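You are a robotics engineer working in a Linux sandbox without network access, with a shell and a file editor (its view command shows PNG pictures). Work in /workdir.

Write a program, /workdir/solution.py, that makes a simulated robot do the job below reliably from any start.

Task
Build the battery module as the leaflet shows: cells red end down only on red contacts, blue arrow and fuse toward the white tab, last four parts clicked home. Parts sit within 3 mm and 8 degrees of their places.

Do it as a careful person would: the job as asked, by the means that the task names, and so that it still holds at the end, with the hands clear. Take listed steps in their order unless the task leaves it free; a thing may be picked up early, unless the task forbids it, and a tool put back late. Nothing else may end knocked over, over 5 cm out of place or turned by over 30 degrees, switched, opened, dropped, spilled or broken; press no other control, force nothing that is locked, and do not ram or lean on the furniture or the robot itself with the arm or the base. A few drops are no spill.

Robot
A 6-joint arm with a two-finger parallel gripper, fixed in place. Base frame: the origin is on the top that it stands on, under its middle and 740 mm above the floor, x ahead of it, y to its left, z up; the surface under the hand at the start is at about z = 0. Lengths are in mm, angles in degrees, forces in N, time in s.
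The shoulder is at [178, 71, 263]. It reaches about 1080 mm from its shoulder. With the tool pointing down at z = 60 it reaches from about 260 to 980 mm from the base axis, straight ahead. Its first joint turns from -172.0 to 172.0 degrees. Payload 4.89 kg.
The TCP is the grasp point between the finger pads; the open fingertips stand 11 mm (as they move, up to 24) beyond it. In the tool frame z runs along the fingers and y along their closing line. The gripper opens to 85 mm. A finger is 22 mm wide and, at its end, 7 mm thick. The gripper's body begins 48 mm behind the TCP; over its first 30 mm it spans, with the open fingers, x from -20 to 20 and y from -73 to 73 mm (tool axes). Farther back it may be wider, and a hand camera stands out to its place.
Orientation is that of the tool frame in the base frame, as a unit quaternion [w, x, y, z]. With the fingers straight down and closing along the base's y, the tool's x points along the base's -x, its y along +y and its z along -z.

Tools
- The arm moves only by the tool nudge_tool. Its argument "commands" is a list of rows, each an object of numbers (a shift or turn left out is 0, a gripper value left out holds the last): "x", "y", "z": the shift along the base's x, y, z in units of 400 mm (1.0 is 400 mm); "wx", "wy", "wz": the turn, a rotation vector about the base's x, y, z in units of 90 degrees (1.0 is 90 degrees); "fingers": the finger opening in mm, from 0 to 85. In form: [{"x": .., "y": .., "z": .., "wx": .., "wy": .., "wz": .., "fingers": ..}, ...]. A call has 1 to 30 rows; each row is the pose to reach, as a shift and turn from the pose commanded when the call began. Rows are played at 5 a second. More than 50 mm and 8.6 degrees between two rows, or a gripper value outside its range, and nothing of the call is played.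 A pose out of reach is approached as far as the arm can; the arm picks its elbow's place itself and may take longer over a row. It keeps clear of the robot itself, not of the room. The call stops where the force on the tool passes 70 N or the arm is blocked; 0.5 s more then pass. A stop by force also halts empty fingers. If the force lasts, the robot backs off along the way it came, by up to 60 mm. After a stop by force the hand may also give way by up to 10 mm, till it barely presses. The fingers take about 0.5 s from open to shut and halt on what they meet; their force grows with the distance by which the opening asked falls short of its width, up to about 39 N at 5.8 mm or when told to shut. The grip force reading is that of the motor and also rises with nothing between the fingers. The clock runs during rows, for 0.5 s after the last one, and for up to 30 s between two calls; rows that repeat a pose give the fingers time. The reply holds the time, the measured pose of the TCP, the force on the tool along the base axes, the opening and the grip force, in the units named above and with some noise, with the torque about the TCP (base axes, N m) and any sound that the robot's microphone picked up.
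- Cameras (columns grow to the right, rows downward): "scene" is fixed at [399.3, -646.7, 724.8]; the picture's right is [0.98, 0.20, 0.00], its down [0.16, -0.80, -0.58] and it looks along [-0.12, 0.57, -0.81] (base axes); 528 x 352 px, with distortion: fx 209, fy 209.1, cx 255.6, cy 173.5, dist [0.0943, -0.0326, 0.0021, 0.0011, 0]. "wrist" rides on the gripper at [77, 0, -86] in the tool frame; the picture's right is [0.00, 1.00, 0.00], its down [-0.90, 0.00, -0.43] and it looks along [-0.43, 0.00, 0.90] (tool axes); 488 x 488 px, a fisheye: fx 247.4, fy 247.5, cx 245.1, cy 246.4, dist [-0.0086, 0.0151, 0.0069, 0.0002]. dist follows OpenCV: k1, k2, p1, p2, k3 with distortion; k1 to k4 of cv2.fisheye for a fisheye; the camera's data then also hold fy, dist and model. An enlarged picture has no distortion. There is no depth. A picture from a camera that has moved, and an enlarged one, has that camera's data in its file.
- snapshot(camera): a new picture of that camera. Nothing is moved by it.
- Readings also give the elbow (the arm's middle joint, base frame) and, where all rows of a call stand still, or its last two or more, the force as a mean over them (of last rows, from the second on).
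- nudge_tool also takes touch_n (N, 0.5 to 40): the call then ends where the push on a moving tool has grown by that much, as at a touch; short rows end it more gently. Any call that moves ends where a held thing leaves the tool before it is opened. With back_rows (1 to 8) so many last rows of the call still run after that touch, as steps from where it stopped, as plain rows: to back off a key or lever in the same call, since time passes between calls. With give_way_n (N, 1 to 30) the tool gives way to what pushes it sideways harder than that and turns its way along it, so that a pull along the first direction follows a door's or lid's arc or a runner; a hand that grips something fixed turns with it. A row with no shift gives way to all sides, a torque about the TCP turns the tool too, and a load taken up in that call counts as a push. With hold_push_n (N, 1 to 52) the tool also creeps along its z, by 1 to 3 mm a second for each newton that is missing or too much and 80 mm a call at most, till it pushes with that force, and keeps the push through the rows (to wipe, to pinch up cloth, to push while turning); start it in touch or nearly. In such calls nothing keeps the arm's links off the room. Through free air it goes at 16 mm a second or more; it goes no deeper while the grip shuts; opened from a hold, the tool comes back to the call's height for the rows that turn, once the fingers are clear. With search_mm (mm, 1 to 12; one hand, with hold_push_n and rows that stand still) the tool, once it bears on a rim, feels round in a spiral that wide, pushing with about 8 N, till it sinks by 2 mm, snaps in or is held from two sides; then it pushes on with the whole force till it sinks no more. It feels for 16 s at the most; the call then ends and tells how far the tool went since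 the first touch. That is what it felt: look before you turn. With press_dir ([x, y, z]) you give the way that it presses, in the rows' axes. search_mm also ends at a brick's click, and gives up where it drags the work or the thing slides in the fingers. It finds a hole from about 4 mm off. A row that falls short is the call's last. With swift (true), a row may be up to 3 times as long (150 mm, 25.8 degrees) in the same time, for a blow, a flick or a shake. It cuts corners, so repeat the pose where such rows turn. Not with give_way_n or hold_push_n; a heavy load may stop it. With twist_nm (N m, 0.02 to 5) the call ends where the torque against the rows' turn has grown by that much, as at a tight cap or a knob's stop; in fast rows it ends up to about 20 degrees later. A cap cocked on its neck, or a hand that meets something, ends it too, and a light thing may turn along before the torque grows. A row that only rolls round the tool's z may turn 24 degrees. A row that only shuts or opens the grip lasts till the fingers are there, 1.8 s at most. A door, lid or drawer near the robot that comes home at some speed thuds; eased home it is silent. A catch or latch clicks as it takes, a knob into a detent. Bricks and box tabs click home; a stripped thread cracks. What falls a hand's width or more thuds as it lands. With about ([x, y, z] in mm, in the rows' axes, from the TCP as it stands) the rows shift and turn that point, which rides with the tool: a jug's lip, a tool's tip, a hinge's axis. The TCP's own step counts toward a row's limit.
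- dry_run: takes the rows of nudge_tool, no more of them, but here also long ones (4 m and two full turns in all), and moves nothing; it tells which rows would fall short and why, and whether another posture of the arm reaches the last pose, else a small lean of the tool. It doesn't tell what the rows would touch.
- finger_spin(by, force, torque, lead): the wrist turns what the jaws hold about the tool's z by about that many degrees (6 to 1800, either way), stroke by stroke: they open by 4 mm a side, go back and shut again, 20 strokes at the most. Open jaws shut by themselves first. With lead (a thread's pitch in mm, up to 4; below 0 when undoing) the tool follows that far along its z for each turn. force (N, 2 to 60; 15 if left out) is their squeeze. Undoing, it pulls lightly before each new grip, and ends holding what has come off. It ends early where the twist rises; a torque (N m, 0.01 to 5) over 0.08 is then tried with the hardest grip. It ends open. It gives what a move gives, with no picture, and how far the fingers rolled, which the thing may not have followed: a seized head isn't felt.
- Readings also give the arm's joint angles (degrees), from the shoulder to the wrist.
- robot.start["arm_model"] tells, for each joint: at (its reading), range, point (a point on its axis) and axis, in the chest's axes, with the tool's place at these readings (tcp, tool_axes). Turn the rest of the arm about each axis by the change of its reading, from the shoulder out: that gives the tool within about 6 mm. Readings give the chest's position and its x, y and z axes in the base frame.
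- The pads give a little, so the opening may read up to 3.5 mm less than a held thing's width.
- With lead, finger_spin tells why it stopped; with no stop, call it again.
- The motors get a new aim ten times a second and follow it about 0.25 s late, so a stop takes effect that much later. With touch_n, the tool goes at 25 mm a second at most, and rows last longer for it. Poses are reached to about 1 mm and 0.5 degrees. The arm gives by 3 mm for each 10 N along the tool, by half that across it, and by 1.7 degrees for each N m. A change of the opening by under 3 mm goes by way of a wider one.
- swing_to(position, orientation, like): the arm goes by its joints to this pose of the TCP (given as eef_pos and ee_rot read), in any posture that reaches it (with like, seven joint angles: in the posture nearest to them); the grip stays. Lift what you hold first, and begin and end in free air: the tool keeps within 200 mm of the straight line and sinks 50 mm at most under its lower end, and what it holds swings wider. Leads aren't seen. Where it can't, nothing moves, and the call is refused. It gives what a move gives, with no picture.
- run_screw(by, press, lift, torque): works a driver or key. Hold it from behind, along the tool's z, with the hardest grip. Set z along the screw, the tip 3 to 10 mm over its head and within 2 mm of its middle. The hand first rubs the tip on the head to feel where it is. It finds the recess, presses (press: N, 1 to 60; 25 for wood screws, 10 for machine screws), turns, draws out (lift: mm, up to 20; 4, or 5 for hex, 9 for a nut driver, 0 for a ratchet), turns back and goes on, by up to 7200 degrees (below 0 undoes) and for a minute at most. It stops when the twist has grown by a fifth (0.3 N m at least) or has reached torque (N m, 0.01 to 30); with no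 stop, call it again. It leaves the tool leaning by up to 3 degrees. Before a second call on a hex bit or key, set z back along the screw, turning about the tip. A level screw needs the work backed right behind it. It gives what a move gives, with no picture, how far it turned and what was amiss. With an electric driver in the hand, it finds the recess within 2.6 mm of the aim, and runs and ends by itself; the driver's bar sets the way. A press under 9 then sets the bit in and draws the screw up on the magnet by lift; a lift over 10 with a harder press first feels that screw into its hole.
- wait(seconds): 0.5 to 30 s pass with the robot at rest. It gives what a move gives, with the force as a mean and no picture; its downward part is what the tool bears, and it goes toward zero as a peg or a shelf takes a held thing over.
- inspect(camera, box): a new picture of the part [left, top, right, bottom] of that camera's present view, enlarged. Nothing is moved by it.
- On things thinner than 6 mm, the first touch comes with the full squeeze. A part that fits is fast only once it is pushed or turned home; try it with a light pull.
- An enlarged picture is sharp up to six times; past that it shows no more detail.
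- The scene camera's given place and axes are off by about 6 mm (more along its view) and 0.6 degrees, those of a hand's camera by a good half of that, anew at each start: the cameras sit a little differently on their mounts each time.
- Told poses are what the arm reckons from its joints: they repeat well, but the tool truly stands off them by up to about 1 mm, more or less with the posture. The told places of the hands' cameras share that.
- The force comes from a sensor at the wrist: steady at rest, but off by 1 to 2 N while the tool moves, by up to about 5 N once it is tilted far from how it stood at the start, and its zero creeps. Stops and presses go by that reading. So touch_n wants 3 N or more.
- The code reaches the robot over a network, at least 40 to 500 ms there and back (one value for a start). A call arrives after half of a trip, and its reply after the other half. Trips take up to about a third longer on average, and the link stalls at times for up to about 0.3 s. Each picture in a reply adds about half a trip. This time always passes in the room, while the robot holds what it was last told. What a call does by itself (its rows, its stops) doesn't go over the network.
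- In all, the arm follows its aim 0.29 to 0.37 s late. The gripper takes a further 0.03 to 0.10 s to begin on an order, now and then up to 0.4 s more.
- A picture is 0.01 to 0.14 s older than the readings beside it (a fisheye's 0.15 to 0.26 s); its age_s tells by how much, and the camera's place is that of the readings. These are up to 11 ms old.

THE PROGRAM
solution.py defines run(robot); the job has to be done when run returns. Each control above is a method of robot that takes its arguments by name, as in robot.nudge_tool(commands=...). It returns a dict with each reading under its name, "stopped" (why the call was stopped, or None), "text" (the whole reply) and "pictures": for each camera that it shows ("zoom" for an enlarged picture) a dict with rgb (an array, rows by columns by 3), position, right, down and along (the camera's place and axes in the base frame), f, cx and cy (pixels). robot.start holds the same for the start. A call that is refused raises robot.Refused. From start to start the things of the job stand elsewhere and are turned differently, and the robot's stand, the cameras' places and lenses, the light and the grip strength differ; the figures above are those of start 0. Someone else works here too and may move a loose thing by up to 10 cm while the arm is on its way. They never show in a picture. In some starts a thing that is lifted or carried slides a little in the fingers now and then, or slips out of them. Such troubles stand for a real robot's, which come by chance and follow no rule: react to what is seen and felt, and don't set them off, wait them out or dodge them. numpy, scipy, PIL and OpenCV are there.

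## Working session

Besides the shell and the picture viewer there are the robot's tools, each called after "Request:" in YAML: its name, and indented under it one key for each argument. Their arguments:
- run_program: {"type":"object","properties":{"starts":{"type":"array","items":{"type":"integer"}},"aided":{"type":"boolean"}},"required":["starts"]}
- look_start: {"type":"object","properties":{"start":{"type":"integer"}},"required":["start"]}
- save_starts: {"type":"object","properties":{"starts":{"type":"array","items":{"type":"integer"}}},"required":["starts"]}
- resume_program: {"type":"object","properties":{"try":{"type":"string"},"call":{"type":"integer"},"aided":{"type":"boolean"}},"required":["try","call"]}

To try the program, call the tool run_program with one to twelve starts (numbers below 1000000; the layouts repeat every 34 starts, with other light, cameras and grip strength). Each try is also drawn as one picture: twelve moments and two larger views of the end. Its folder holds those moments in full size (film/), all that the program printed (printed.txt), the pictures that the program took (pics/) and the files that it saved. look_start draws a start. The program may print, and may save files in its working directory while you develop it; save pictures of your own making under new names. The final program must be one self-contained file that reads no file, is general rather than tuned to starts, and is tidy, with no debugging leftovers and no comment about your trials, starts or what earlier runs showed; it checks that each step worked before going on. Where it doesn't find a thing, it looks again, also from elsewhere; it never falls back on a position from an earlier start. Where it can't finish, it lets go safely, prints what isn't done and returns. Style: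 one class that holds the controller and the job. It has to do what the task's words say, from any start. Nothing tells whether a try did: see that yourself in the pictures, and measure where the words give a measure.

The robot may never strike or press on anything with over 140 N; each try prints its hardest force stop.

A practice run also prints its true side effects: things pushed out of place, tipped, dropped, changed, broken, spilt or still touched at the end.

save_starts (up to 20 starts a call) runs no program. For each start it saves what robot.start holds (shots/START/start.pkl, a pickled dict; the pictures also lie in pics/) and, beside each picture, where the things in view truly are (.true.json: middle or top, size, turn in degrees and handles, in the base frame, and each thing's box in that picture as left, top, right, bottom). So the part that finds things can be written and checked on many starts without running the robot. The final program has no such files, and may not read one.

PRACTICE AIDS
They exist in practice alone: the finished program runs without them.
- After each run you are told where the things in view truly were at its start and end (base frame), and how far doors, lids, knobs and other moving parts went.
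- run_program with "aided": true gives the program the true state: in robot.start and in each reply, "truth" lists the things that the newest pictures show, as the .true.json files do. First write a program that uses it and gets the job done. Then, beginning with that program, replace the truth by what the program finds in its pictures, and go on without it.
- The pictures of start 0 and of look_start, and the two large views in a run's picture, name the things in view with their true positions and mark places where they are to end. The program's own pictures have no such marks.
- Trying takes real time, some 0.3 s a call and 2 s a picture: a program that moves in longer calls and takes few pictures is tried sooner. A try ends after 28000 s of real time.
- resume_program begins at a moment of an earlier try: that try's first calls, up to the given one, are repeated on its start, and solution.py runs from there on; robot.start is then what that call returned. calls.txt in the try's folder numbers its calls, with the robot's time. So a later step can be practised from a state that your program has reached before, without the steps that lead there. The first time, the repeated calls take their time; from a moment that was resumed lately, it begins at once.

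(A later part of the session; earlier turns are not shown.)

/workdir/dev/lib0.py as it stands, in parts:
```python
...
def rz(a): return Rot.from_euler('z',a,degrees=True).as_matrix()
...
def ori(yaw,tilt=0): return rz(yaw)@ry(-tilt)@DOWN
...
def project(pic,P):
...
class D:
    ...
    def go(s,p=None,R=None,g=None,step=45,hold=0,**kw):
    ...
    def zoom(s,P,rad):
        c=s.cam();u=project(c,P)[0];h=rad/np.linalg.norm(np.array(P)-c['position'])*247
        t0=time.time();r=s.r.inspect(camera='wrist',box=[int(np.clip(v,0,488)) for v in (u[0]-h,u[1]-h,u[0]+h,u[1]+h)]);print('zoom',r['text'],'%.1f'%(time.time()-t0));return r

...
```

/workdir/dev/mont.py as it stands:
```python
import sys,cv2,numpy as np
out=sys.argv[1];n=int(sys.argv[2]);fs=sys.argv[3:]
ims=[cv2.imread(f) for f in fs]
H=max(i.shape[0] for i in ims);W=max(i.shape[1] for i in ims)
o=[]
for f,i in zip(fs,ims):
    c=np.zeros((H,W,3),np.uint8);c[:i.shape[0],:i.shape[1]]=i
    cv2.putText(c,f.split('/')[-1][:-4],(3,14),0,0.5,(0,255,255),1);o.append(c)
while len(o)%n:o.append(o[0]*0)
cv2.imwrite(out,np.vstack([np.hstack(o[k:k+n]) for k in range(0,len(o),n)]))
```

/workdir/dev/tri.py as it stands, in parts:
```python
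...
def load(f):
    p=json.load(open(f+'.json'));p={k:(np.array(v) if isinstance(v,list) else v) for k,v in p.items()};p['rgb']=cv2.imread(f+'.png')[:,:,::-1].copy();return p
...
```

```bash
cd /workdir; grep -E "^(go|WAIT|small|stop|The|the)" runs/007*/printed.txt | cut -c1-130 | sed -n 7,60p; f=(runs/007*/pics/*zoom*.png); python3 dev/mont.py dev/m.png 3 ${f[@]:0:1} ${f[@]:6:3} runs/007*/pics/0[1-9]*wrist.png
```

```text
go t 24.2 wall 2.2 pos [449.9, -259.0, 120.3] err [-0.1  0.   0.3] F [0.0, -0.4, -0.2] gap 85.2 0.0 None [-50.4, 15.0, 0.0, 127.5,
small steps
go t 25.3 wall 0.6 pos [449.9, -259.0, 120.3] err [-0.4  0.   0.3] F [-0.2, 0.0, -0.3] gap 85.2 0.1 None [-50.4, 15.0, 0.0, 127.5,
go t 26.5 wall 0.8 pos [450.7, -258.7, 120.1] err [0.1 0.3 0.1] F [-0.5, -0.6, -0.2] gap 85.2 0.2 None [-50.2, 15.1, 0.0, 127.4, 1
go t 27.6 wall 1.0 pos [450.7, -258.7, 120.2] err [-0.2  0.3  0.2] F [-0.2, -0.6, -0.4] gap 85.2 0.0 None [-50.2, 15.1, 0.0, 127.4
go t 28.7 wall 0.6 pos [450.7, -258.7, 120.2] err [-0.5  0.3  0.2] F [-0.5, -0.6, 0.0] gap 85.2 0.0 None [-50.2, 15.1, 0.0, 127.4,
go t 29.9 wall 0.6 pos [450.7, -258.7, 120.2] err [-0.8  0.3  0.2] F [-0.6, -0.2, -0.1] gap 85.2 0.0 None [-50.2, 15.1, 0.0, 127.4
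go t 31.0 wall 0.5 pos [451.8, -258.6, 120.2] err [-0.   0.4  0.2] F [-0.6, -0.3, -0.4] gap 85.2 0.1 None [-50.1, 15.2, 0.0, 127.3
go t 32.1 wall 0.8 pos [451.8, -258.6, 120.2] err [-0.   0.4  0.2] F [-0.2, -0.2, -0.4] gap 85.2 0.0 None [-50.1, 15.2, 0.0, 127.3
go t 33.4 wall 1.2 pos [451.8, -258.6, 120.2] err [-0.   0.4  0.2] F [-0.3, -0.5, -0.2] gap 85.2 0.2 None [-50.1, 15.2, 0.0, 127.3
go t 34.5 wall 0.6 pos [451.8, -258.6, 120.2] err [-0.   0.4  0.2] F [-0.3, 0.0, -0.5] gap 85.2 0.1 None [-50.1, 15.2, 0.0, 127.3,
go t 35.6 wall 0.7 pos [451.8, -258.4, 117.2] err [-0.   0.6  0.2] F [0.1, -0.1, 0.0] gap 85.2 0.1 None [-50.1, 15.6, 0.0, 127.4, 
go t 36.7 wall 0.6 pos [451.8, -258.7, 114.0] err [-0.   0.3  0. ] F [0.2, -0.2, 0.5] gap 85.2 0.0 None [-50.1, 16.0, 0.0, 127.5, 
go t 37.9 wall 0.8 pos [451.9, -258.5, 111.1] err [0.1 0.5 0.1] F [-0.2, -0.2, 0.8] gap 85.2 0.0 None [-50.1, 16.4, 0.0, 127.7, 14
go t 39.0 wall 1.3 pos [451.9, -258.6, 108.1] err [0.1 0.4 0.1] F [0.0, 0.2, 0.4] gap 85.2 0.2 None [-50.1, 16.8, 0.0, 127.8, 144.
go t 40.8 wall 1.3 pos [520.2, -170.2, 119.7] err [ 0.2 -0.2 -0.3] F [-0.2, -0.7, -0.2] gap 85.2 0.1 None [-36.2, 17.5, 0.0, 123.9
go t 44.2 wall 2.0 pos [520.1, -170.4, 120.3] err [ 0.1 -0.4  0.3] F [-0.3, -0.2, 0.0] gap 85.2 0.1 None [-36.1, 17.4, 0.0, 124.0,
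go t 45.5 wall 0.7 pos [539.6, -129.8, 60.4] err [-0.4  0.2  0.4] F [-0.4, -0.2, 0.4] gap 85.2 0.1 None [-30.7, 26.2, 0.0, 124.6, 
go t 47.0 wall 0.7 pos [540.0, -130.1, 32.1] err [ 0.  -0.1  0.1] F [-0.4, -0.4, 0.1] gap 85.2 0.1 None [-30.8, 30.3, 0.0, 124.9, 
go t 49.9 wall 1.4 pos [540.4, -130.2, 16.5] err [ 0.4 -0.2 11.5] F [-1.0, 0.0, 1.3] gap 85.2 0.0 stopped in row 11: the force on 
stopped in row 11: the force on the tool changed by as much as was asked; the commanded pose now lies on the row's line, as far al
WAIT 85 [540.5, -130.2, 16.6] [-0.6, -0.5, 1.3] 85.2
go t 51.9 wall 0.7 pos [539.4, -130.1, 31.1] err [-0.6 -0.1 -0.9] F [-0.4, 0.2, -0.4] gap 85.2 0.1 None [-30.8, 30.4, 0.0, 125.0, 
go t 53.6 wall 1.1 pos [539.4, -130.1, 31.1] err [-0.6 -0.1 -0.9] F [0.0, 0.5, -0.4] gap 60.0 0.0 None [-30.8, 30.4, 0.0, 125.0, 1
go t 55.4 wall 1.5 pos [539.5, -130.1, 24.8] err [-0.5 -0.1 19.8] F [-0.7, -0.2, 1.1] gap 60.0 0.1 stopped in row 6: the force on 
stopped in row 6: the force on the tool changed by as much as was asked; the commanded pose now lies on the row's line, as far alo
WAIT 60 [539.5, -130.1, 24.8] [-0.4, 0.1, 0.5] 60.0
go t 57.4 wall 0.7 pos [540.3, -130.0, 32.0] err [0.3 0.  0. ] F [0.1, -0.2, -0.5] gap 60.0 0.0 None [-30.7, 30.3, 0.0, 124.9, 155
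go t 59.1 wall 1.0 pos [540.3, -130.0, 32.0] err [0.3 0.  0. ] F [0.0, -0.3, -0.6] gap 40.0 0.0 None [-30.7, 30.3, 0.0, 124.9, 155
go t 61.1 wall 1.3 pos [540.5, -129.9, 22.6] err [ 0.5  0.1 17.6] F [-0.1, -0.1, 0.7] gap 40.0 0.0 stopped in row 7: the force on 
stopped in row 7: the force on the tool changed by as much as was asked; the commanded pose now lies on the row's line, as far alo
WAIT 40 [540.5, -129.9, 22.6] [-0.1, 0.0, 0.5] 40.0
go t 63.2 wall 0.7 pos [539.5, -129.7, 32.1] err [-0.5  0.3  0.1] F [-0.4, -0.3, -0.4] gap 40.0 0.0 None [-30.8, 30.3, 0.0, 125.0,
go t 64.9 wall 0.9 pos [539.5, -129.7, 32.1] err [-0.5  0.3  0.1] F [-0.1, -0.2, -0.3] gap 26.0 0.0 None [-30.8, 30.3, 0.0, 125.0,
go t 66.8 wall 1.1 pos [539.6, -129.8, 23.9] err [-0.4  0.2 18.9] F [-0.4, -0.3, 0.8] gap 26.0 0.0 stopped in row 6: the force on 
stopped in row 6: the force on the tool changed by as much as was asked; the commanded pose now lies on the row's line, as far alo
WAIT 26 [539.6, -129.8, 23.9] [-0.5, -0.4, 0.6] 26.0
go t 69.0 wall 0.5 pos [539.6, -129.8, 31.9] err [-0.4  0.2 -0.1] F [-0.1, -0.2, -0.3] gap 26.0 0.0 None [-30.8, 30.3, 0.0, 125.0,
go t 70.7 wall 0.7 pos [539.7, -129.9, 32.0] err [-0.3  0.1  0. ] F [-0.2, -0.6, -0.2] gap 14.0 0.0 None [-30.8, 30.3, 0.0, 125.0,
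go t 72.6 wall 0.9 pos [539.6, -130.0, 24.4] err [-0.4  0.  19.4] F [-0.3, -0.2, 0.6] gap 14.0 0.1 stopped in row 6: the force on 
stopped in row 6: the force on the tool changed by as much as was asked; the commanded pose now lies on the row's line, as far alo
WAIT 14 [539.6, -130.0, 24.4] [-0.2, 0.2, 0.4] 14.0
go t 74.7 wall 0.7 pos [540.5, -129.4, 31.6] err [ 0.5  0.6 -0.4] F [0.1, -0.6, -0.3] gap 14.0 0.1 None [-30.7, 30.4, 0.0, 124.9, 
go t 76.4 wall 1.0 pos [540.5, -129.5, 31.7] err [ 0.5  0.5 -0.3] F [0.2, -0.6, -0.1] gap 4.4 0.1 None [-30.7, 30.4, 0.0, 124.9, 1
go t 78.3 wall 1.0 pos [540.7, -129.5, 24.2] err [ 0.7  0.5 19.2] F [-0.2, -0.5, 0.5] gap 4.4 0.0 stopped in row 6: the force on t
stopped in row 6: the force on the tool changed by as much as was asked; the commanded pose now lies on the row's line, as far alo
WAIT 5 [540.7, -129.5, 24.2] [-0.4, -0.6, 0.2] 4.4
go t 80.3 wall 0.7 pos [539.7, -130.9, 31.5] err [-0.3 -0.9 -0.5] F [-0.2, 0.0, -0.3] gap 4.4 0.1 None [-30.9, 30.4, 0.0, 125.0, 1
go t 82.0 wall 1.3 pos [539.8, -130.9, 31.5] err [-0.2 -0.9 -0.5] F [-0.7, 0.3, -0.5] gap 0.0 31.4 None [-30.9, 30.4, 0.0, 125.0, 
go t 83.9 wall 1.6 pos [539.4, -130.8, 24.0] err [-0.6 -0.8 19. ] F [-0.2, -0.2, 0.4] gap 0.0 31.4 stopped in row 6: the force on 
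stopped in row 6: the force on the tool changed by as much as was asked; the commanded pose now lies on the row's line, as far alo
WAIT 0 [539.5, -130.8, 24.0] [-0.2, -0.1, 0.2] 0.0
go t 85.9 wall 0.8 pos [540.1, -129.3, 31.4] err [ 0.1  0.7 -0.6] F [-0.3, 0.2, -0.3] gap 0.0 31.3 None [-30.7, 30.4, 0.0, 124.9, 
go t 87.2 wall 1.0 pos [539.3, -129.2, 150.0] err [-0.7  0.8  0. ] F [-0.1, -0.6, -0.3] gap 85.2 0.1 None [-30.8, 14.4, 0.0, 121.8
```

View /workdir/dev/m.png

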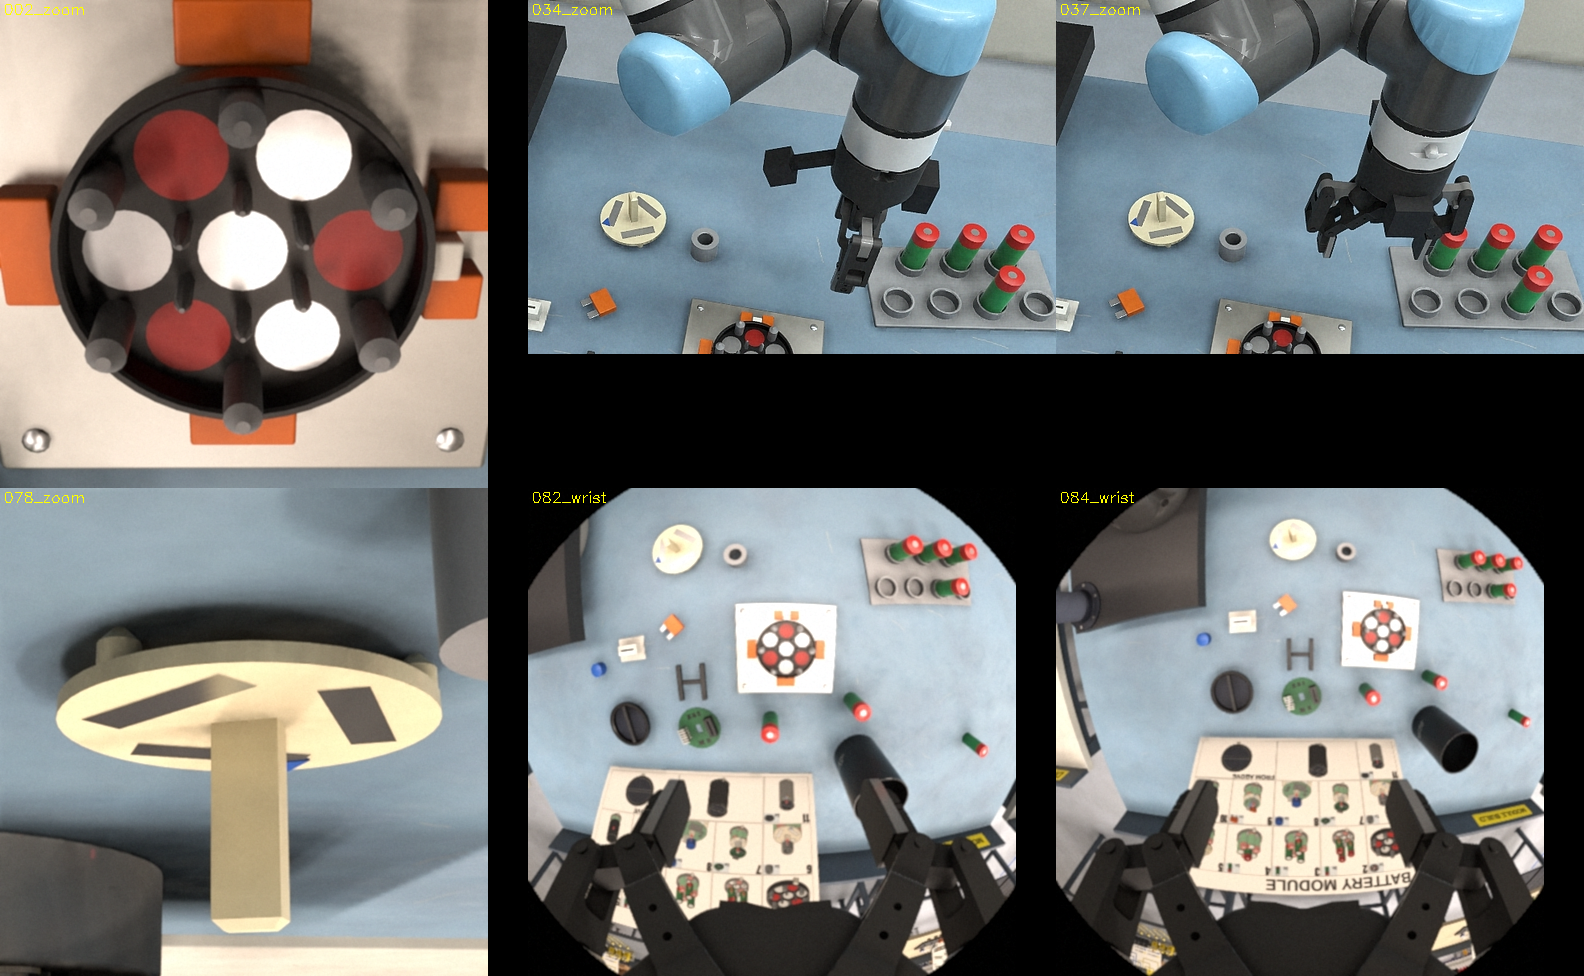

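```bash
cd /workdir; ls runs/007*/pics/*.png
```

```text
runs/007_start0/pics/000_scene.png
runs/007_start0/pics/000_wrist.png
runs/007_start0/pics/002_zoom.png
runs/007_start0/pics/005_zoom.png
runs/007_start0/pics/007_zoom.png
runs/007_start0/pics/010_zoom.png
runs/007_start0/pics/012_zoom.png
runs/007_start0/pics/015_zoom.png
runs/007_start0/pics/034_zoom.png
runs/007_start0/pics/037_zoom.png
runs/007_start0/pics/078_zoom.png
runs/007_start0/pics/082_wrist.png
runs/007_start0/pics/084_wrist.png
```

```bash
cd /workdir; python3 - <<'E'
import json,pickle,numpy as np
# rough base position per layout, from the truth of neighbouring things (for the data collection only)
C={}
for i in range(34):
    T=[]
    for c in ('scene','wrist'):
        T+=json.load(open(f'shots/{i}/pics/000_{c}.true.json'))['things']
    P=np.unique(np.array([t['centre'][:2] for t in T if t['name']!='module leaflet']),axis=0)
    m=P.mean(0);u,s,vt=np.linalg.svd(P-m)
    print(i,m.round(),np.degrees(np.arctan2(vt[0,1],vt[0,0])).round(),np.ptp((P-m)@vt.T,axis=0).round(),'r',np.linalg.norm(P-[60,0],axis=1).min().round(),np.linalg.norm(P-[60,0],axis=1).max().round())
E
cat dev/lib0.py > solution.py; cat >> solution.py <<'E'
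def run(robot):
    d=D(robot);T=list(robot.start['truth']['things'] if isinstance(robot.start['truth'],dict) else robot.start['truth'])
    print(str(robot.start['truth'])[:300])
    P=np.array([t['centre'][:2] for t in T if t['name']!='module leaflet']);m=P.mean(0)
    d.go([d.p[0],d.p[1],360])
    az=np.degrees(np.arctan2(m[1],m[0]-60))
    d.go([m[0],m[1],360],ori(az),hold=2)
    out=[];r=robot.snapshot(camera='wrist');out.append(r)
    T+=r['truth']
    b=[t for t in T if t['name']=='contact base']
    if not b:
        r=robot.inspect(camera='wrist',box=[170,120,320,270]);T+=r['truth'];b=[t for t in T if t['name']=='contact base']
    b=b[-1];a=b['yaw']+90
    if a>180:a-=360
    f=rz(a)@[1,0,0];s=rz(a)@[0,1,0];B=np.array([b['centre'][0],b['centre'][1],0])+3.5*f
    for k,back in ((230,20),(0,60),(-230,70)):
        p=B+s*k+f*back+[0,0,330]
        d.go(p,ori(a),hold=2);out.append(robot.snapshot(camera='wrist'))
    for yaw,z in ((80,190),(0,90),(-90,190),(-170,90)):
        d.go(B+[0,0,200],ori(az+yaw+50));d.go(B+[0,0,z if z>100 else 110],hold=2);out.append(d.zoom(B+[0,0,16],55))
    pickle.dump(dict(start=robot.start,out=out,base=b),open('survey.pkl','wb'))
E
```

```text
0 [ 463. -250.] 10.0 [695. 409.] r 247.0 891.0
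1 [ 305. -542.] -42.0 [724. 346.] r 273.0 869.0
2 [ 562. -252.] 11.0 [803. 404.] r 338.0 855.0
3 [ 686. -230.] 5.0 [707. 410.] r 358.0 987.0
4 [ 527. -292.] 6.0 [571. 322.] r 308.0 792.0
5 [ 531. -310.] 6.0 [831. 382.] r 254.0 900.0
6 [ 614. -250.] 19.0 [758. 318.] r 297.0 884.0
7 [ 540. -323.] 8.0 [858. 343.] r 341.0 909.0
8 [ 285. -540.] 89.0 [737. 368.] r 319.0 938.0
9 [ 525. -224.] -5.0 [720. 358.] r 186.0 846.0
10 [ 561. -303.] 10.0 [778. 387.] r 316.0 876.0
11 [ 588. -221.] 2.0 [665. 370.] r 206.0 843.0
12 [ 461. -334.] 11.0 [803. 316.] r 343.0 873.0
13 [ 549. -230.] 12.0 [798. 382.] r 311.0 900.0
14 [ 435. -289.] 10.0 [785. 329.] r 241.0 776.0
15 [ 538. -325.] 2.0 [770. 442.] r 328.0 906.0
16 [ 579. -291.] 10.0 [790. 355.] r 381.0 957.0
17 [ 608. -231.] -4.0 [787. 392.] r 299.0 973.0
18 [ 482. -310.] 12.0 [769. 372.] r 294.0 894.0
19 [ 556. -306.] 9.0 [760. 365.] r 289.0 951.0
20 [ 539. -250.] 25.0 [781. 428.] r 268.0 842.0
21 [ 493. -286.] 20.0 [837. 419.] r 323.0 862.0
22 [ 554. -250.] -39.0 [701. 378.] r 298.0 1008.0
23 [ 576. -268.] 8.0 [767. 291.] r 252.0 932.0
24 [ 550. -198.] 7.0 [793. 391.] r 246.0 990.0
25 [ 574. -203.] -6.0 [602. 431.] r 296.0 806.0
26 [ 528. -304.] -1.0 [747. 322.] r 231.0 896.0
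27 [ 457. -253.] -5.0 [641. 450.] r 188.0 804.0
28 [ 566. -159.] -36.0 [699. 427.] r 280.0 1003.0
29 [ 512. -318.] 5.0 [828. 363.] r 290.0 946.0
30 [ 634. -328.] 10.0 [742. 436.] r 295.0 987.0
31 [ 549. -288.] -3.0 [739. 415.] r 258.0 898.0
32 [ 648. -255.] 7.0 [763. 348.] r 228.0 980.0
33 [ 480. -282.] 9.0 [692. 364.] r 267.0 791.0
```

Request:
run_program:
  starts: [100,101]
  aided: true

```text
start 100: the program ran to its end; ended at 30 s after 21 calls; force stops 0; side effects: none; picture: runs/008_start100/film.png
truly, at the start (base frame, mm): green battery cell middle [1006.0, -257.0, 33.0], turned -38.0 degrees; green battery cell middle [860.0, -260.0, 39.0], turned 140.0 degrees; green battery cell middle [808.0, -257.0, 39.0], turned 163.0 degrees; green battery cell middle [503.0, -359.0, 33.0], turned 5.0 degrees; green battery cell middle [900.0, -82.0, 33.0], turned 4.0 degrees; green battery cell middle [836.0, -203.0, 39.0], turned -128.0 degrees; green battery cell middle [785.0, -200.0, 39.0], turned -105.0 degrees; bus plate middle [641.0, -95.0, 27.0], turned -42.0 degrees; spacer sleeve middle [333.0, -477.0, 13.0], turned -59.0 degrees; guard board middle [550.0, -457.0, 10.0], turned -140.0 degrees; retainer cap middle [450.0, -133.0, 9.0], turned -171.0 degrees; orange fuse middle [415.0, -206.0, 5.0], turned 24.0 degrees; module case middle [765.0, -422.0, 68.0], turned 173.0 degrees; module lid middle [224.0, -158.0, 7.0], turned -75.0 degrees; contact base middle [600.0, -256.0, 22.0], turned 180.0 degrees; fuse block middle [345.0, -245.0, 9.0], turned 180.0 degrees
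truly, at the end (base frame, mm): green battery cell middle [1006.0, -257.0, 33.0], turned -38.0 degrees; green battery cell middle [860.0, -260.0, 39.0], turned 140.0 degrees; green battery cell middle [808.0, -257.0, 39.0], turned 163.0 degrees; green battery cell middle [503.0, -359.0, 33.0], turned 5.0 degrees; green battery cell middle [836.0, -203.0, 39.0], turned -128.0 degrees; green battery cell middle [785.0, -200.0, 39.0], turned -105.0 degrees; bus plate middle [641.0, -95.0, 27.0], turned -42.0 degrees; spacer sleeve middle [333.0, -477.0, 13.0], turned -59.0 degrees; guard board middle [550.0, -457.0, 10.0], turned -140.0 degrees; retainer cap middle [450.0, -133.0, 9.0], turned -171.0 degrees; orange fuse middle [415.0, -206.0, 5.0], turned 24.0 degrees; module case middle [765.0, -422.0, 68.0], turned 173.0 degrees; module lid middle [224.0, -158.0, 7.0], turned -75.0 degrees; contact base middle [600.0, -256.0, 22.0], turned 180.0 degrees; board rest middle [450.0, -310.0, 5.0], turned 180.0 degrees; cell rack middle [835.0, -231.0, 9.0], turned 177.0 degrees
ow 1 (row 1: joint 6 at its end (1 is at the shoulder); short by 23.0 mm and 1.0 degrees)
joints allow a turn about the tool's z of: [0.0, -350.0]
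chest position: [-0.1, 0.2, 263.0]
chest axes: [[1.0, 0.0, 0.0], [0.0, 1.0, 0.0], [0.0, 0.0, 1.0]]
zoom 4.70 times; it has an f, cx and cy of its own 2.0
go t 17.7 wall 1.0 pos [556.0, -274.2, 221.2] err [-44.  -14.7  21.2] F [0.1, 0.1, 0.3] gap 85.3 0.1 None [-42.9, 16.1, 0.0, 106.0, 122.1, 89.4, 175.1]
time: 17.7
eef_pos: [556.0, -274.2, 221.2]
ee_rot: [-0.005, 0.946, -0.325, 0.002]
wrist_force: [0.1, 0.1, 0.3]
wrist_torque: [-0.01, 0.02, 0.0]
finger_gap: 85.3
gripper_force: 0.1
joint angles: [-42.9, 16.1, 0.0, 106.0, 122.1, 89.4, 175.1]
elbow: [150.9, -75.1, 671.0]
out of reach, approached as far as the arm can: row 1 (row 1: joint 6 at its end (1 is at the shoulder); short by 4.0 mm and 8.0 degrees)
joints allow a turn about the tool's z of: [0.0, -350.0]
chest position: [-0.1, 0.2, 263.0]
chest axes: [[1.0, 0.0, 0.0], [0.0, 1.0, 0.0], [0.0, 0.0, 1.0]]
go t 18.7 wall 0.9 pos [566.4, -272.0, 194.0] err [-33.6 -12.5  84. ] F [0.0, -0.3, 0.4] gap 85.3 0.1 None [-42.0, 19.2, 0.0, 106.5, 125.7, 89.4, 175.5]
time: 18.7
eef_pos: [566.4, -272.0, 194.0]
ee_rot: [-0.005, 0.947, -0.321, 0.002]
wrist_force: [0.0, -0.3, 0.4]
wrist_torque: [0.03, -0.01, 0.01]
finger_gap: 85.3
gripper_force: 0.1
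joint angles: [-42.0, 19.2, 0.0, 106.5, 125.7, 89.4, 175.5]
elbow: [169.2, -87.9, 664.2]
out of reach, approached as far as the arm can: row 1 (row 1: joint 6 at its end (1 is at the shoulder); short by 11.0 mm and 1.0 degrees)
joints allow a turn about the tool's z of: [0.0, -350.0]
chest position: [-0.1, 0.2, 263.0]
chest axes: [[1.0, 0.0, 0.0], [0.0, 1.0, 0.0], [0.0, 0.0, 1.0]]
zoom 4.43 times; it has an f, cx and cy of its own 1.4
go t 23.6 wall 3.3 pos [599.7, -259.9, 199.1] err [-0.3 -0.4 -0.9] F [-0.1, -0.7, 0.4] gap 85.3 0.1 None [-38.7, 21.8, 0.0, 101.7, 123.2, 89.9, 25.5]
go t 24.9 wall 1.7 pos [599.7, -259.8, 189.6] err [-0.3 -0.3 -0.4] F [0.2, -0.5, 0.7] gap 85.3 0.1 None [-38.7, 22.5, 0.0, 102.3, 124.5, 89.9, 25.6]
zoom 4.60 times; it has an f, cx and cy of its own 1.6
go t 27.8 wall 2.0 pos [599.4, -259.7, 199.4] err [-0.6 -0.2 -0.6] F [0.3, -0.7, 0.0] gap 85.3 0.0 None [-38.7, 21.7, 0.0, 101.8, 123.4, 89.8, 105.5]
go t 29.4 wall 1.2 pos [599.6, -259.5, 109.7] err [-0.4  0.  -0.3] F [-0.3, -0.3, 0.7] gap 85.3 0.0 None [-38.7, 29.6, 0.0, 106.1, 135.6, 89.8, 105.5]
zoom 3.29 times; it has an f, cx and cy of its own 2.1

start 101: the program ran to its end; ended at 33 s after 21 calls; force stops 0; side effects: none; picture: runs/008_start101/film.png
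truly, at the start (base frame, mm): green battery cell middle [803.0, -272.0, 39.0], turned -129.0 degrees; green battery cell middle [727.0, -309.0, 39.0], turned 143.0 degrees; green battery cell middle [635.0, -430.0, 33.0], turned 21.0 degrees; green battery cell middle [608.0, -374.0, 13.0], turned -88.0 degrees; green battery cell middle [771.0, -176.0, 13.0], turned -178.0 degrees; green battery cell middle [705.0, -57.0, 33.0], turned 71.0 degrees; green battery cell middle [649.0, -253.0, 39.0], turned -102.0 degrees; bus plate middle [471.0, -116.0, 27.0], turned -50.0 degrees; spacer sleeve middle [361.0, -107.0, 13.0], turned -159.0 degrees; guard board middle [322.0, -354.0, 18.0], turned 88.0 degrees; retainer cap middle [272.0, -222.0, 9.0], turned -123.0 degrees; orange fuse middle [101.0, -264.0, 5.0], turned -67.0 degrees; module case middle [464.0, -453.0, 68.0], turned -147.0 degrees; module lid middle [192.0, -458.0, 7.0], turned 14.0 degrees
truly, at the end (base frame, mm): green battery cell middle [803.0, -272.0, 39.0], turned -129.0 degrees; green battery cell middle [727.0, -309.0, 39.0], turned 143.0 degrees; green battery cell middle [635.0, -430.0, 33.0], turned 21.0 degrees; green battery cell middle [608.0, -374.0, 13.0], turned -88.0 degrees; green battery cell middle [649.0, -253.0, 39.0], turned -102.0 degrees; bus plate middle [471.0, -116.0, 27.0], turned -50.0 degrees; spacer sleeve middle [361.0, -107.0, 13.0], turned -159.0 degrees; guard board middle [322.0, -354.0, 18.0], turned 88.0 degrees; retainer cap middle [272.0, -222.0, 9.0], turned -123.0 degrees; orange fuse middle [101.0, -264.0, 5.0], turned -67.0 degrees; module case middle [464.0, -453.0, 68.0], turned -147.0 degrees; module lid middle [192.0, -458.0, 7.0], turned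 14.0 degrees; contact base middle [500.0, -307.0, 22.0], turned 180.0 degrees; board rest middle [346.0, -380.0, 5.0], turned 180.0 degrees; cell rack middle [701.0, -281.0, 9.0], turned -180.0 degrees; fuse block middle [245.0, -295.0, 9.0], turned 180.0 degrees
: joint 6 at its end (1 is at the shoulder); short by 20.0 mm and 1.0 degrees)
joints allow a turn about the tool's z of: [0.0, -350.0]
chest position: [-0.2, -0.0, 263.0]
chest axes: [[1.0, 0.0, 0.0], [0.0, 1.0, 0.0], [0.0, 0.0, 1.0]]
zoom 4.81 times; it has an f, cx and cy of its own 2.0
go t 19.9 wall 1.2 pos [462.3, -323.5, 218.2] err [-37.7 -13.   18.2] F [0.0, -0.3, -0.3] gap 85.0 0.0 None [-54.1, 10.1, 0.0, 114.3, 124.5, 89.6, 175.3]
time: 19.9
eef_pos: [462.3, -323.5, 218.2]
ee_rot: [-0.003, 0.908, -0.418, 0.002]
wrist_force: [0.0, -0.3, -0.3]
wrist_torque: [0.05, 0.0, 0.02]
finger_gap: 85.0
gripper_force: 0.0
joint angles: [-54.1, 10.1, 0.0, 114.3, 124.5, 89.6, 175.3]
elbow: [109.1, -55.9, 681.1]
out of reach, approached as far as the arm can: row 1 (row 1: joint 6 at its end (1 is at the shoulder); short by 4.0 mm and 7.0 degrees)
joints allow a turn about the tool's z of: [0.0, -350.0]
chest position: [-0.2, -0.0, 263.0]
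chest axes: [[1.0, 0.0, 0.0], [0.0, 1.0, 0.0], [0.0, 0.0, 1.0]]
go t 20.9 wall 1.1 pos [470.5, -321.4, 190.5] err [-29.5 -10.9  80.5] F [-0.4, -0.5, -0.3] gap 85.0 0.0 None [-53.3, 13.1, 0.0, 115.3, 128.3, 89.2, 175.5]
time: 20.9
eef_pos: [470.5, -321.4, 190.5]
ee_rot: [-0.007, 0.91, -0.414, 0.002]
wrist_force: [-0.4, -0.5, -0.3]
wrist_torque: [0.07, -0.05, 0.01]
finger_gap: 85.0
gripper_force: 0.0
joint angles: [-53.3, 13.1, 0.0, 115.3, 128.3, 89.2, 175.5]
elbow: [122.9, -73.2, 676.8]
out of reach, approached as far as the arm can: row 1 (row 1: joint 6 at its end (1 is at the shoulder); short by 11.0 mm and 1.0 degrees)
joints allow a turn about the tool's z of: [0.0, -350.0]
chest position: [-0.2, -0.0, 263.0]
chest axes: [[1.0, 0.0, 0.0], [0.0, 1.0, 0.0], [0.0, 0.0, 1.0]]
zoom 4.46 times; it has an f, cx and cy of its own 1.6
go t 26.1 wall 3.7 pos [499.0, -309.8, 199.9] err [-1.   0.7 -0.1] F [-0.1, -0.3, 0.0] gap 85.0 0.1 None [-49.7, 14.4, 0.0, 112.0, 126.1, 89.9, 21.7]
go t 27.5 wall 1.5 pos [499.0, -310.1, 190.3] err [-1.   0.4  0.3] F [0.6, -0.5, 0.4] gap 85.0 0.0 None [-49.7, 15.2, 0.0, 112.6, 127.6, 89.9, 21.8]
zoom 4.60 times; it has an f, cx and cy of its own 1.7
go t 30.6 wall 2.0 pos [499.2, -310.4, 200.3] err [-0.8  0.1  0.3] F [0.0, -1.0, -0.6] gap 85.0 0.1 None [-49.8, 14.3, 0.0, 112.1, 126.5, 89.8, 101.8]
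go t 32.2 wall 1.0 pos [498.9, -310.1, 109.9] err [-1.1  0.4 -0.1] F [-0.4, -0.6, -0.4] gap 85.0 0.1 None [-49.8, 23.5, 0.0, 116.7, 140.3, 89.8, 101.6]
zoom 3.29 times; it has an f, cx and cy of its own 1.9
```

```bash
cd /workdir; ls runs runs/008*
```

```text
runs:
002_start1
004_start8
005_start0
006_start0
007_start0
008_start100
008_start101

runs/008_start100:
calls.txt
film
film.png
pics
printed.txt
solution.py
survey.pkl

runs/008_start101:
calls.txt
film
film.png
pics
printed.txt
solution.py
survey.pkl
```

```bash
cd /workdir; python3 - <<'E'
import json,pickle,numpy as np
for i in range(34):
    T={}
    for c in ('scene','wrist'):
        for t in json.load(open(f'shots/{i}/pics/000_{c}.true.json'))['things']: T[(t['name'],tuple(t['centre']))]=t
    s=''
    for t in T.values():
        r=np.hypot(t['centre'][0]-60,t['centre'][1])
        if r<275 or r>940: s+=f" {t['name']} {[int(v) for v in t['centre']]} y{t['yaw']:.0f} r{r:.0f};"
    if s:print(i,s)
E
cat dev/lib0.py > solution.py; cat >> solution.py <<'E'
def run(robot):
    d=D(robot);d.note=lambda r,t,t0:setattr(d,'last',r)
    out=[]
    def dry(p,R):
        dp=(np.array(p)-d.p)/400;w=Rot.from_matrix(R@d.R.T).as_rotvec(degrees=True)/90
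        t=robot.dry_run(commands=[dict(x=dp[0],y=dp[1],z=dp[2],wx=w[0],wy=w[1],wz=w[2])])['text']
        return t
    for az in (0,-45,-90):
        u=rz(az)@[1,0,0]
        for yaw,tilt in ((0,0),(-90,0),(90,0),(-180,0),(0,-30),(-180,30)):
            d.go(np.array([60,0,330])+u*400,ori(az-60)); d.go(np.array([60,0,330])+u*400,ori(az+yaw,tilt))
            for z in (28,120):
                res=[]
                for r in (300,270,250,230,210,190,170):
                    t=dry(np.array([60,0,z])+u*r,d.R)
                    if 'short' in t: res.append(f'{r}: {t[25:150]}');break
                out.append(f'{az} {yaw} {tilt} z{z} {res}')
    open('reach.txt','w').write('\n'.join(out))
    print(dry(d.p+[5,0,0],d.R))
E
```

```text
0  bus plate [288, -94, 27] y-65 r247;
1  spacer sleeve [-12, -263, 13] y44 r273;
3  green battery cell [1012, -262, 33] y37 r987;
5  orange fuse [279, -128, 5] y50 r254;
9  spacer sleeve [227, -82, 13] y-34 r186; retainer cap [228, -148, 9] y120 r224;
11  module lid [180, -168, 7] y-8 r206;
14  orange fuse [55, -241, 5] y158 r241;
16  guard board [973, -286, 10] y-93 r957;
17  green battery cell [969, -346, 33] y103 r973;
19  green battery cell [924, -397, 33] y-172 r951;
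20  retainer cap [136, -257, 9] y94 r268;
22  module lid [975, -423, 7] y61 r1008;
23  orange fuse [164, -229, 5] y133 r252;
24  green battery cell [971, -388, 33] y112 r990; orange fuse [189, -209, 5] y-4 r246;
26  retainer cap [229, -158, 9] y32 r231;
27  spacer sleeve [288, -77, 13] y161 r241; retainer cap [157, -161, 9] y163 r188; orange fuse [171, -219, 5] y-106 r246;
28  module lid [1025, -274, 7] y-33 r1003;
29  green battery cell [916, -403, 33] y-107 r946;
30  green battery cell [994, -278, 33] y10 r974; module case [961, -404, 68] y-60 r987;
31  retainer cap [307, -73, 9] y-70 r258;
32  green battery cell [1006, -257, 33] y-38 r980; module lid [224, -158, 7] y-75 r228;
33  orange fuse [101, -264, 5] y-67 r267;
```

Request:
run_program:
  starts: [9]

```text
start 9: the program ran to its end; ended at 150 s after 146 calls; force stops 0; side effects: none; picture: runs/009_start9/film.png
truly, at the start (base frame, mm): green battery cell middle [857.0, -283.0, 33.0], turned -94.0 degrees; green battery cell middle [713.0, -249.0, 39.0], turned 144.0 degrees; green battery cell middle [661.0, -250.0, 39.0], turned 167.0 degrees; green battery cell middle [550.0, -262.0, 17.0], turned 84.0 degrees; green battery cell middle [799.0, -133.0, 13.0], turned 166.0 degrees; green battery cell middle [686.0, -193.0, 39.0], turned -124.0 degrees; green battery cell middle [531.0, -59.0, 33.0], turned 29.0 degrees; bus plate middle [447.0, -111.0, 27.0], turned -77.0 degrees; spacer sleeve middle [227.0, -82.0, 13.0], turned -34.0 degrees; guard board middle [427.0, -409.0, 10.0], turned -54.0 degrees; retainer cap middle [228.0, -148.0, 9.0], turned 120.0 degrees; orange fuse middle [312.0, -151.0, 5.0], turned 0.0 degrees; module case middle [692.0, -422.0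, 68.0], turned -114.0 degrees; module lid middle [128.0, -353.0, 7.0], turned 74.0 degrees; contact base middle [450.0, -256.0, 22.0], turned 180.0 degrees; cell rack middle [686.0, -221.0, 9.0], turned -179.0 degrees
truly, at the end (base frame, mm): green battery cell middle [857.0, -283.0, 33.0], turned -94.0 degrees; green battery cell middle [713.0, -249.0, 39.0], turned 144.0 degrees; green battery cell middle [661.0, -250.0, 39.0], turned 167.0 degrees; green battery cell middle [550.0, -262.0, 17.0], turned 84.0 degrees; green battery cell middle [799.0, -133.0, 13.0], turned 166.0 degrees; green battery cell middle [686.0, -193.0, 39.0], turned -124.0 degrees; green battery cell middle [531.0, -59.0, 33.0], turned 29.0 degrees; bus plate middle [447.0, -111.0, 27.0], turned -77.0 degrees; spacer sleeve middle [227.0, -82.0, 13.0], turned -34.0 degrees; guard board middle [427.0, -409.0, 10.0], turned -54.0 degrees; retainer cap middle [228.0, -148.0, 9.0], turned 120.0 degrees; orange fuse middle [312.0, -151.0, 5.0], turned 0.0 degrees; module case middle [692.0, -422.0, 68.0], turned -114.0 degrees; module lid middle [128.0, -353.0, 7.0], turned 74.0 degrees; fuse block middle [195.0, -245.0, 9.0], turned 180.0 degrees; board rest middle [300.0, -310.0, 5.0], turned 180.0 degrees
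 row 1 (row 1: the arm would meet the robot's body; short by 19.0 mm and 3.0 degrees)
joints allow a turn about the tool's z of: [0.0, -220.0]
chest position: [0.1, -0.1, 263.0]
chest axes: [[1.0, 0.0, 0.0], [0.0, 1.0, 0.0], [0.0, 0.0, 1.0]]
time: 137.9
eef_pos: [77.9, -392.9, 330.0]
ee_rot: [-0.007, 0.972, 0.236, -0.018]
wrist_force: [-0.1, -0.2, -0.2]
wrist_torque: [0.03, 0.0, 0.01]
finger_gap: 85.3
gripper_force: 0.1
joint angles: [-105.9, -14.5, 0.0, 119.7, 105.5, 92.2, 46.8]
elbow: [95.9, 100.1, 675.0]
out of reach, approached as far as the arm can: row 1 (row 1: the arm would meet the robot's body; short by 1.0 mm and 8.0 degrees)
joints allow a turn about the tool's z of: [0.0, -220.0]
chest position: [0.1, -0.1, 263.0]
chest axes: [[1.0, 0.0, 0.0], [0.0, 1.0, 0.0], [0.0, 0.0, 1.0]]
time: 140.1
eef_pos: [77.9, -392.9, 330.0]
ee_rot: [-0.007, 0.972, 0.236, -0.018]
wrist_force: [-0.2, 0.0, -0.2]
wrist_torque: [0.01, 0.0, 0.02]
finger_gap: 85.3
gripper_force: 0.1
joint angles: [-105.9, -14.5, 0.0, 119.7, 105.5, 92.2, 46.8]
elbow: [95.9, 100.1, 675.0]
out of reach, approached as far as the arm can: row 1 (row 1: the arm would meet the robot's body; short by 19.0 mm and 3.0 degrees)
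joints allow a turn about the tool's z of: [0.0, -220.0]
chest position: [0.1, -0.1, 263.0]
chest axes: [[1.0, 0.0, 0.0], [0.0, 1.0, 0.0], [0.0, 0.0, 1.0]]
time: 141.3
eef_pos: [77.9, -392.9, 330.0]
ee_rot: [-0.007, 0.972, 0.236, -0.018]
wrist_force: [0.2, 0.1, -0.3]
wrist_torque: [-0.01, 0.05, 0.01]
finger_gap: 85.3
gripper_force: 0.1
joint angles: [-105.9, -14.5, 0.0, 119.7, 105.5, 92.2, 46.8]
elbow: [95.9, 100.1, 675.0]
out of reach, approached as far as the arm can: row 1 (row 1: the arm would meet the robot's body; short by 2.0 mm and 8.0 degrees)
joints allow a turn about the tool's z of: [0.0, -220.0]
chest position: [0.1, -0.1, 263.0]
chest axes: [[1.0, 0.0, 0.0], [0.0, 1.0, 0.0], [0.0, 0.0, 1.0]]
time: 143.4
eef_pos: [77.9, -392.9, 330.0]
ee_rot: [-0.007, 0.972, 0.236, -0.018]
wrist_force: [0.0, 0.0, -0.1]
wrist_torque: [0.01, 0.02, 0.01]
finger_gap: 85.3
gripper_force: 0.0
joint angles: [-105.9, -14.5, 0.0, 119.7, 105.5, 92.2, 46.8]
elbow: [95.9, 100.1, 675.0]
out of reach, approached as far as the arm can: row 1 (row 1: the arm would meet the robot's body; short by 19.0 mm and 3.0 degrees)
joints allow a turn about the tool's z of: [0.0, -220.0]
chest position: [0.1, -0.1, 263.0]
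chest axes: [[1.0, 0.0, 0.0], [0.0, 1.0, 0.0], [0.0, 0.0, 1.0]]
every row is in reach
```

```bash
cd /workdir; cat runs/009*/reach.txt
```

```text
0 0 0 z28 ["270: row 1: the arm would meet the robot's body; short by 23.0 mm and 0.0 degrees; no clear posture reaches the last pose from her"]
0 0 0 z120 ["250: row 1: the arm would meet the robot's body; short by 4.0 mm and 0.0 degrees; no clear posture reaches the last pose from here"]
0 -90 0 z28 ["270: row 1: the arm would meet the robot's body; short by 23.0 mm and 0.0 degrees; no clear posture reaches the last pose from her"]
0 -90 0 z120 ["250: row 1: the arm would meet the robot's body; short by 4.0 mm and 0.0 degrees; no clear posture reaches the last pose from here"]
0 90 0 z28 ["270: row 1: the arm would meet the robot's body; short by 23.0 mm and 0.0 degrees; no clear posture reaches the last pose from her"]
0 90 0 z120 ["250: row 1: the arm would meet the robot's body; short by 4.0 mm and 0.0 degrees; no clear posture reaches the last pose from here"]
0 -180 0 z28 ["270: row 1: the arm would meet the robot's body; short by 23.0 mm and 0.0 degrees; no clear posture reaches the last pose from her"]
0 -180 0 z120 ["250: row 1: the arm would meet the robot's body; short by 4.0 mm and 0.0 degrees; no clear posture reaches the last pose from here"]
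0 0 -30 z28 []
0 0 -30 z120 []
0 -180 30 z28 []
0 -180 30 z120 []
-45 0 0 z28 ["270: row 1: the arm would meet the robot's body; short by 23.0 mm and 0.0 degrees; no clear posture reaches the last pose from her"]
-45 0 0 z120 ["250: row 1: the arm would meet the robot's body; short by 4.0 mm and 0.0 degrees; no clear posture reaches the last pose from here"]
-45 -90 0 z28 ["270: row 1: the arm would meet the robot's body; short by 23.0 mm and 0.0 degrees; no clear posture reaches the last pose from her"]
-45 -90 0 z120 ["250: row 1: the arm would meet the robot's body; short by 4.0 mm and 0.0 degrees; no clear posture reaches the last pose from here"]
-45 90 0 z28 ["270: row 1: the arm would meet the robot's body; short by 23.0 mm and 0.0 degrees; no clear posture reaches the last pose from her"]
-45 90 0 z120 ["250: row 1: the arm would meet the robot's body; short by 4.0 mm and 0.0 degrees; no clear posture reaches the last pose from here"]
-45 -180 0 z28 ["270: row 1: the arm would meet the robot's body; short by 23.0 mm and 0.0 degrees; no clear posture reaches the last pose from her"]
-45 -180 0 z120 ["250: row 1: the arm would meet the robot's body; short by 4.0 mm and 0.0 degrees; no clear posture reaches the last pose from here"]
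-45 0 -30 z28 ["190: row 1: the arm would meet the robot's body; short by 10.0 mm and 0.0 degrees; no clear posture reaches the last pose from her"]
-45 0 -30 z120 []
-45 -180 30 z28 ["190: row 1: the arm would meet the robot's body; short by 10.0 mm and 0.0 degrees; no clear posture reaches the last pose from her"]
-45 -180 30 z120 []
-90 0 0 z28 ["300: row 1: the arm would meet the robot's body; short by 316.0 mm and 0.0 degrees; no clear posture reaches the last pose from he"]
-90 0 0 z120 ["300: row 1: the arm would meet the robot's body; short by 230.0 mm and 0.0 degrees; no clear posture reaches the last pose from he"]
-90 -90 0 z28 ["300: row 1: the arm would meet the robot's body; short by 316.0 mm and 0.0 degrees; no clear posture reaches the last pose from he"]
-90 -90 0 z120 ["300: row 1: the arm would meet the robot's body; short by 230.0 mm and 0.0 degrees; no clear posture reaches the last pose from he"]
-90 90 0 z28 ["300: row 1: the arm would meet the robot's body; short by 316.0 mm and 0.0 degrees; no clear posture reaches the last pose from he"]
-90 90 0 z120 ["300: row 1: the arm would meet the robot's body; short by 230.0 mm and 0.0 degrees; no clear posture reaches the last pose from he"]
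-90 -180 0 z28 ["300: row 1: the arm would meet the robot's body; short by 316.0 mm and 0.0 degrees; no clear posture reaches the last pose from he"]
-90 -180 0 z120 ["300: row 1: the arm would meet the robot's body; short by 230.0 mm and 0.0 degrees; no clear posture reaches the last pose from he"]
-90 0 -30 z28 ["300: row 1: the arm would meet the robot's body; short by 316.0 mm and 0.0 degrees; no clear posture reaches the last pose from he"]
-90 0 -30 z120 ["300: row 1: the arm would meet the robot's body; short by 230.0 mm and 0.0 degrees; no clear posture reaches the last pose from he"]
-90 -180 30 z28 ["250: row 1: the arm would meet the robot's body; short by 66.0 mm and 0.0 degrees; another posture of the arm reaches the last pos"]
-90 -180 30 z120 ["270: row 1: the arm would meet the robot's body; short by 32.0 mm and 0.0 degrees; no clear posture reaches the last pose from her"]
```

```bash
cd /workdir; cat > /tmp/a.py <<'E'
import sys;sys.path.insert(0,'/workdir/dev')
import pickle,cv2,numpy as np
from lib0 import project
from scipy.optimize import least_squares
S={i:pickle.load(open(f'/workdir/shots/{i}/start.pkl','rb'))['pictures']['scene'] for i in (0,3,9,12,18,19,22,24,33,8)}
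# pole axis pixels read off the contact sheets
obs={0:[(152,128),(88,5)],3:[(95,228),(10,140)],9:[(108,168),(25,10)],12:[(372,200),(392,90)],18:[(85,226),(10,175)],19:[(88,275),(5,208)],22:[(100,243),(5,190)],24:[(314,150),(314,75)]}
def res(x):
    o=[]
    for i,pts in obs.items():
        z=np.linspace(60,1000,600);u=project(S[i],np.c_[x[0]+0*z,x[1]+0*z,z])
        u=u[np.isfinite(u).all(1)]
        for p in pts:o.append(np.linalg.norm(u-p,axis=1).min())
    return o
r=least_squares(res,[-80,-80],diff_step=1e-2);print(r.x,np.round(r.fun,1))
ims=[]
for i in (0,12,19,22):
    a=S[i]['rgb'].copy()
    for z in range(100,700,50):
        t=np.linspace(0,6.3,20);u=project(S[i],np.c_[r.x[0]+25*np.cos(t),r.x[1]+25*np.sin(t),z+0*t]);cv2.polylines(a,[u.astype(np.int32)],1,(255,255,0))
    for z in (0,100):
        u=project(S[i],np.array([[-130,-130,z],[150,-130,z],[150,130,z],[-130,130,z]]));cv2.polylines(a,[u.astype(np.int32)],1,(255,0,0))
    ims.append(a)
cv2.imwrite('/workdir/dev/m.png',np.vstack([np.hstack(ims[:2]),np.hstack(ims[2:])])[:,:,::-1])
E
python3 /tmp/a.py
```

```text
[ -92.60653344 -143.20457552] [ 0.1  3.   0.6  9.6  0.2  9.2  0.2  2.4  4.3  6.7 13.4  9.5  8.3  0.6
  4.   8.5]
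```

View /workdir/dev/m.png

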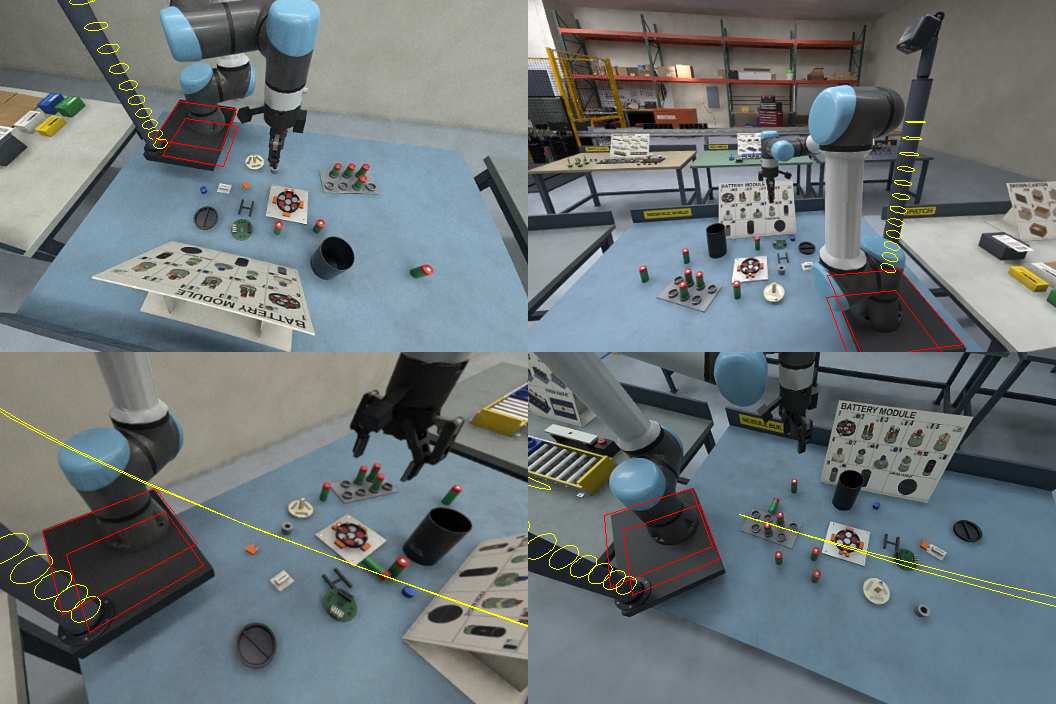

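```bash
cd /workdir; cat > /tmp/a.py <<'E'
import sys;sys.path.insert(0,'/workdir/dev')
import pickle,cv2,numpy as np
from lib0 import project
from scipy.optimize import least_squares
S={i:pickle.load(open(f'/workdir/shots/{i}/start.pkl','rb'))['pictures']['scene'] for i in range(34)}
def tri(obs):
    r=least_squares(lambda x:np.concatenate([project(S[i],x)[0]-u for i,u in obs.items()]),[0.,0,80]);return r.x.round(),r.fun.round(1)
print(tri({19:(213,220),0:(212,162),22:(196,219),6:(151,257),9:(187,196)}))
print(tri({19:(58,285),0:(145,152),22:(89,255),9:(89,187)}))
print(tri({19:(152,140),0:(237,108),22:(165,138),9:(212,129)}))
ims=[]
for i,c in ((11,(330,235)),(27,(310,195)),(9,(170,180)),(24,(300,270)),(19,(110,250)),(20,(320,240))):
    a=S[i]['rgb'];a=a[c[1]-60:c[1]+60,c[0]-90:c[0]+90];ims.append(cv2.resize(a,(540,360),interpolation=cv2.INTER_CUBIC))
cv2.imwrite('/workdir/dev/m.png',np.vstack([np.hstack(ims[:3]),np.hstack(ims[3:])])[:,:,::-1])
E
python3 /tmp/a.py
```

```text
(array([ 147., -205.,   73.]), array([-0. , -0.9,  2.6,  7.5, -3.5, -0.8,  0.4, -4.3, -4.9, -0.5]))
(array([-147., -167.,   74.]), array([ 5. ,  5.8,  2.4, -1.8, -6.5, -2.3,  2.4, -4.8]))
(array([146., 162.,  72.]), array([ 1.2, -1.8,  0.9,  1.9, -1.9, -2.5, -2.5,  3.2]))
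```

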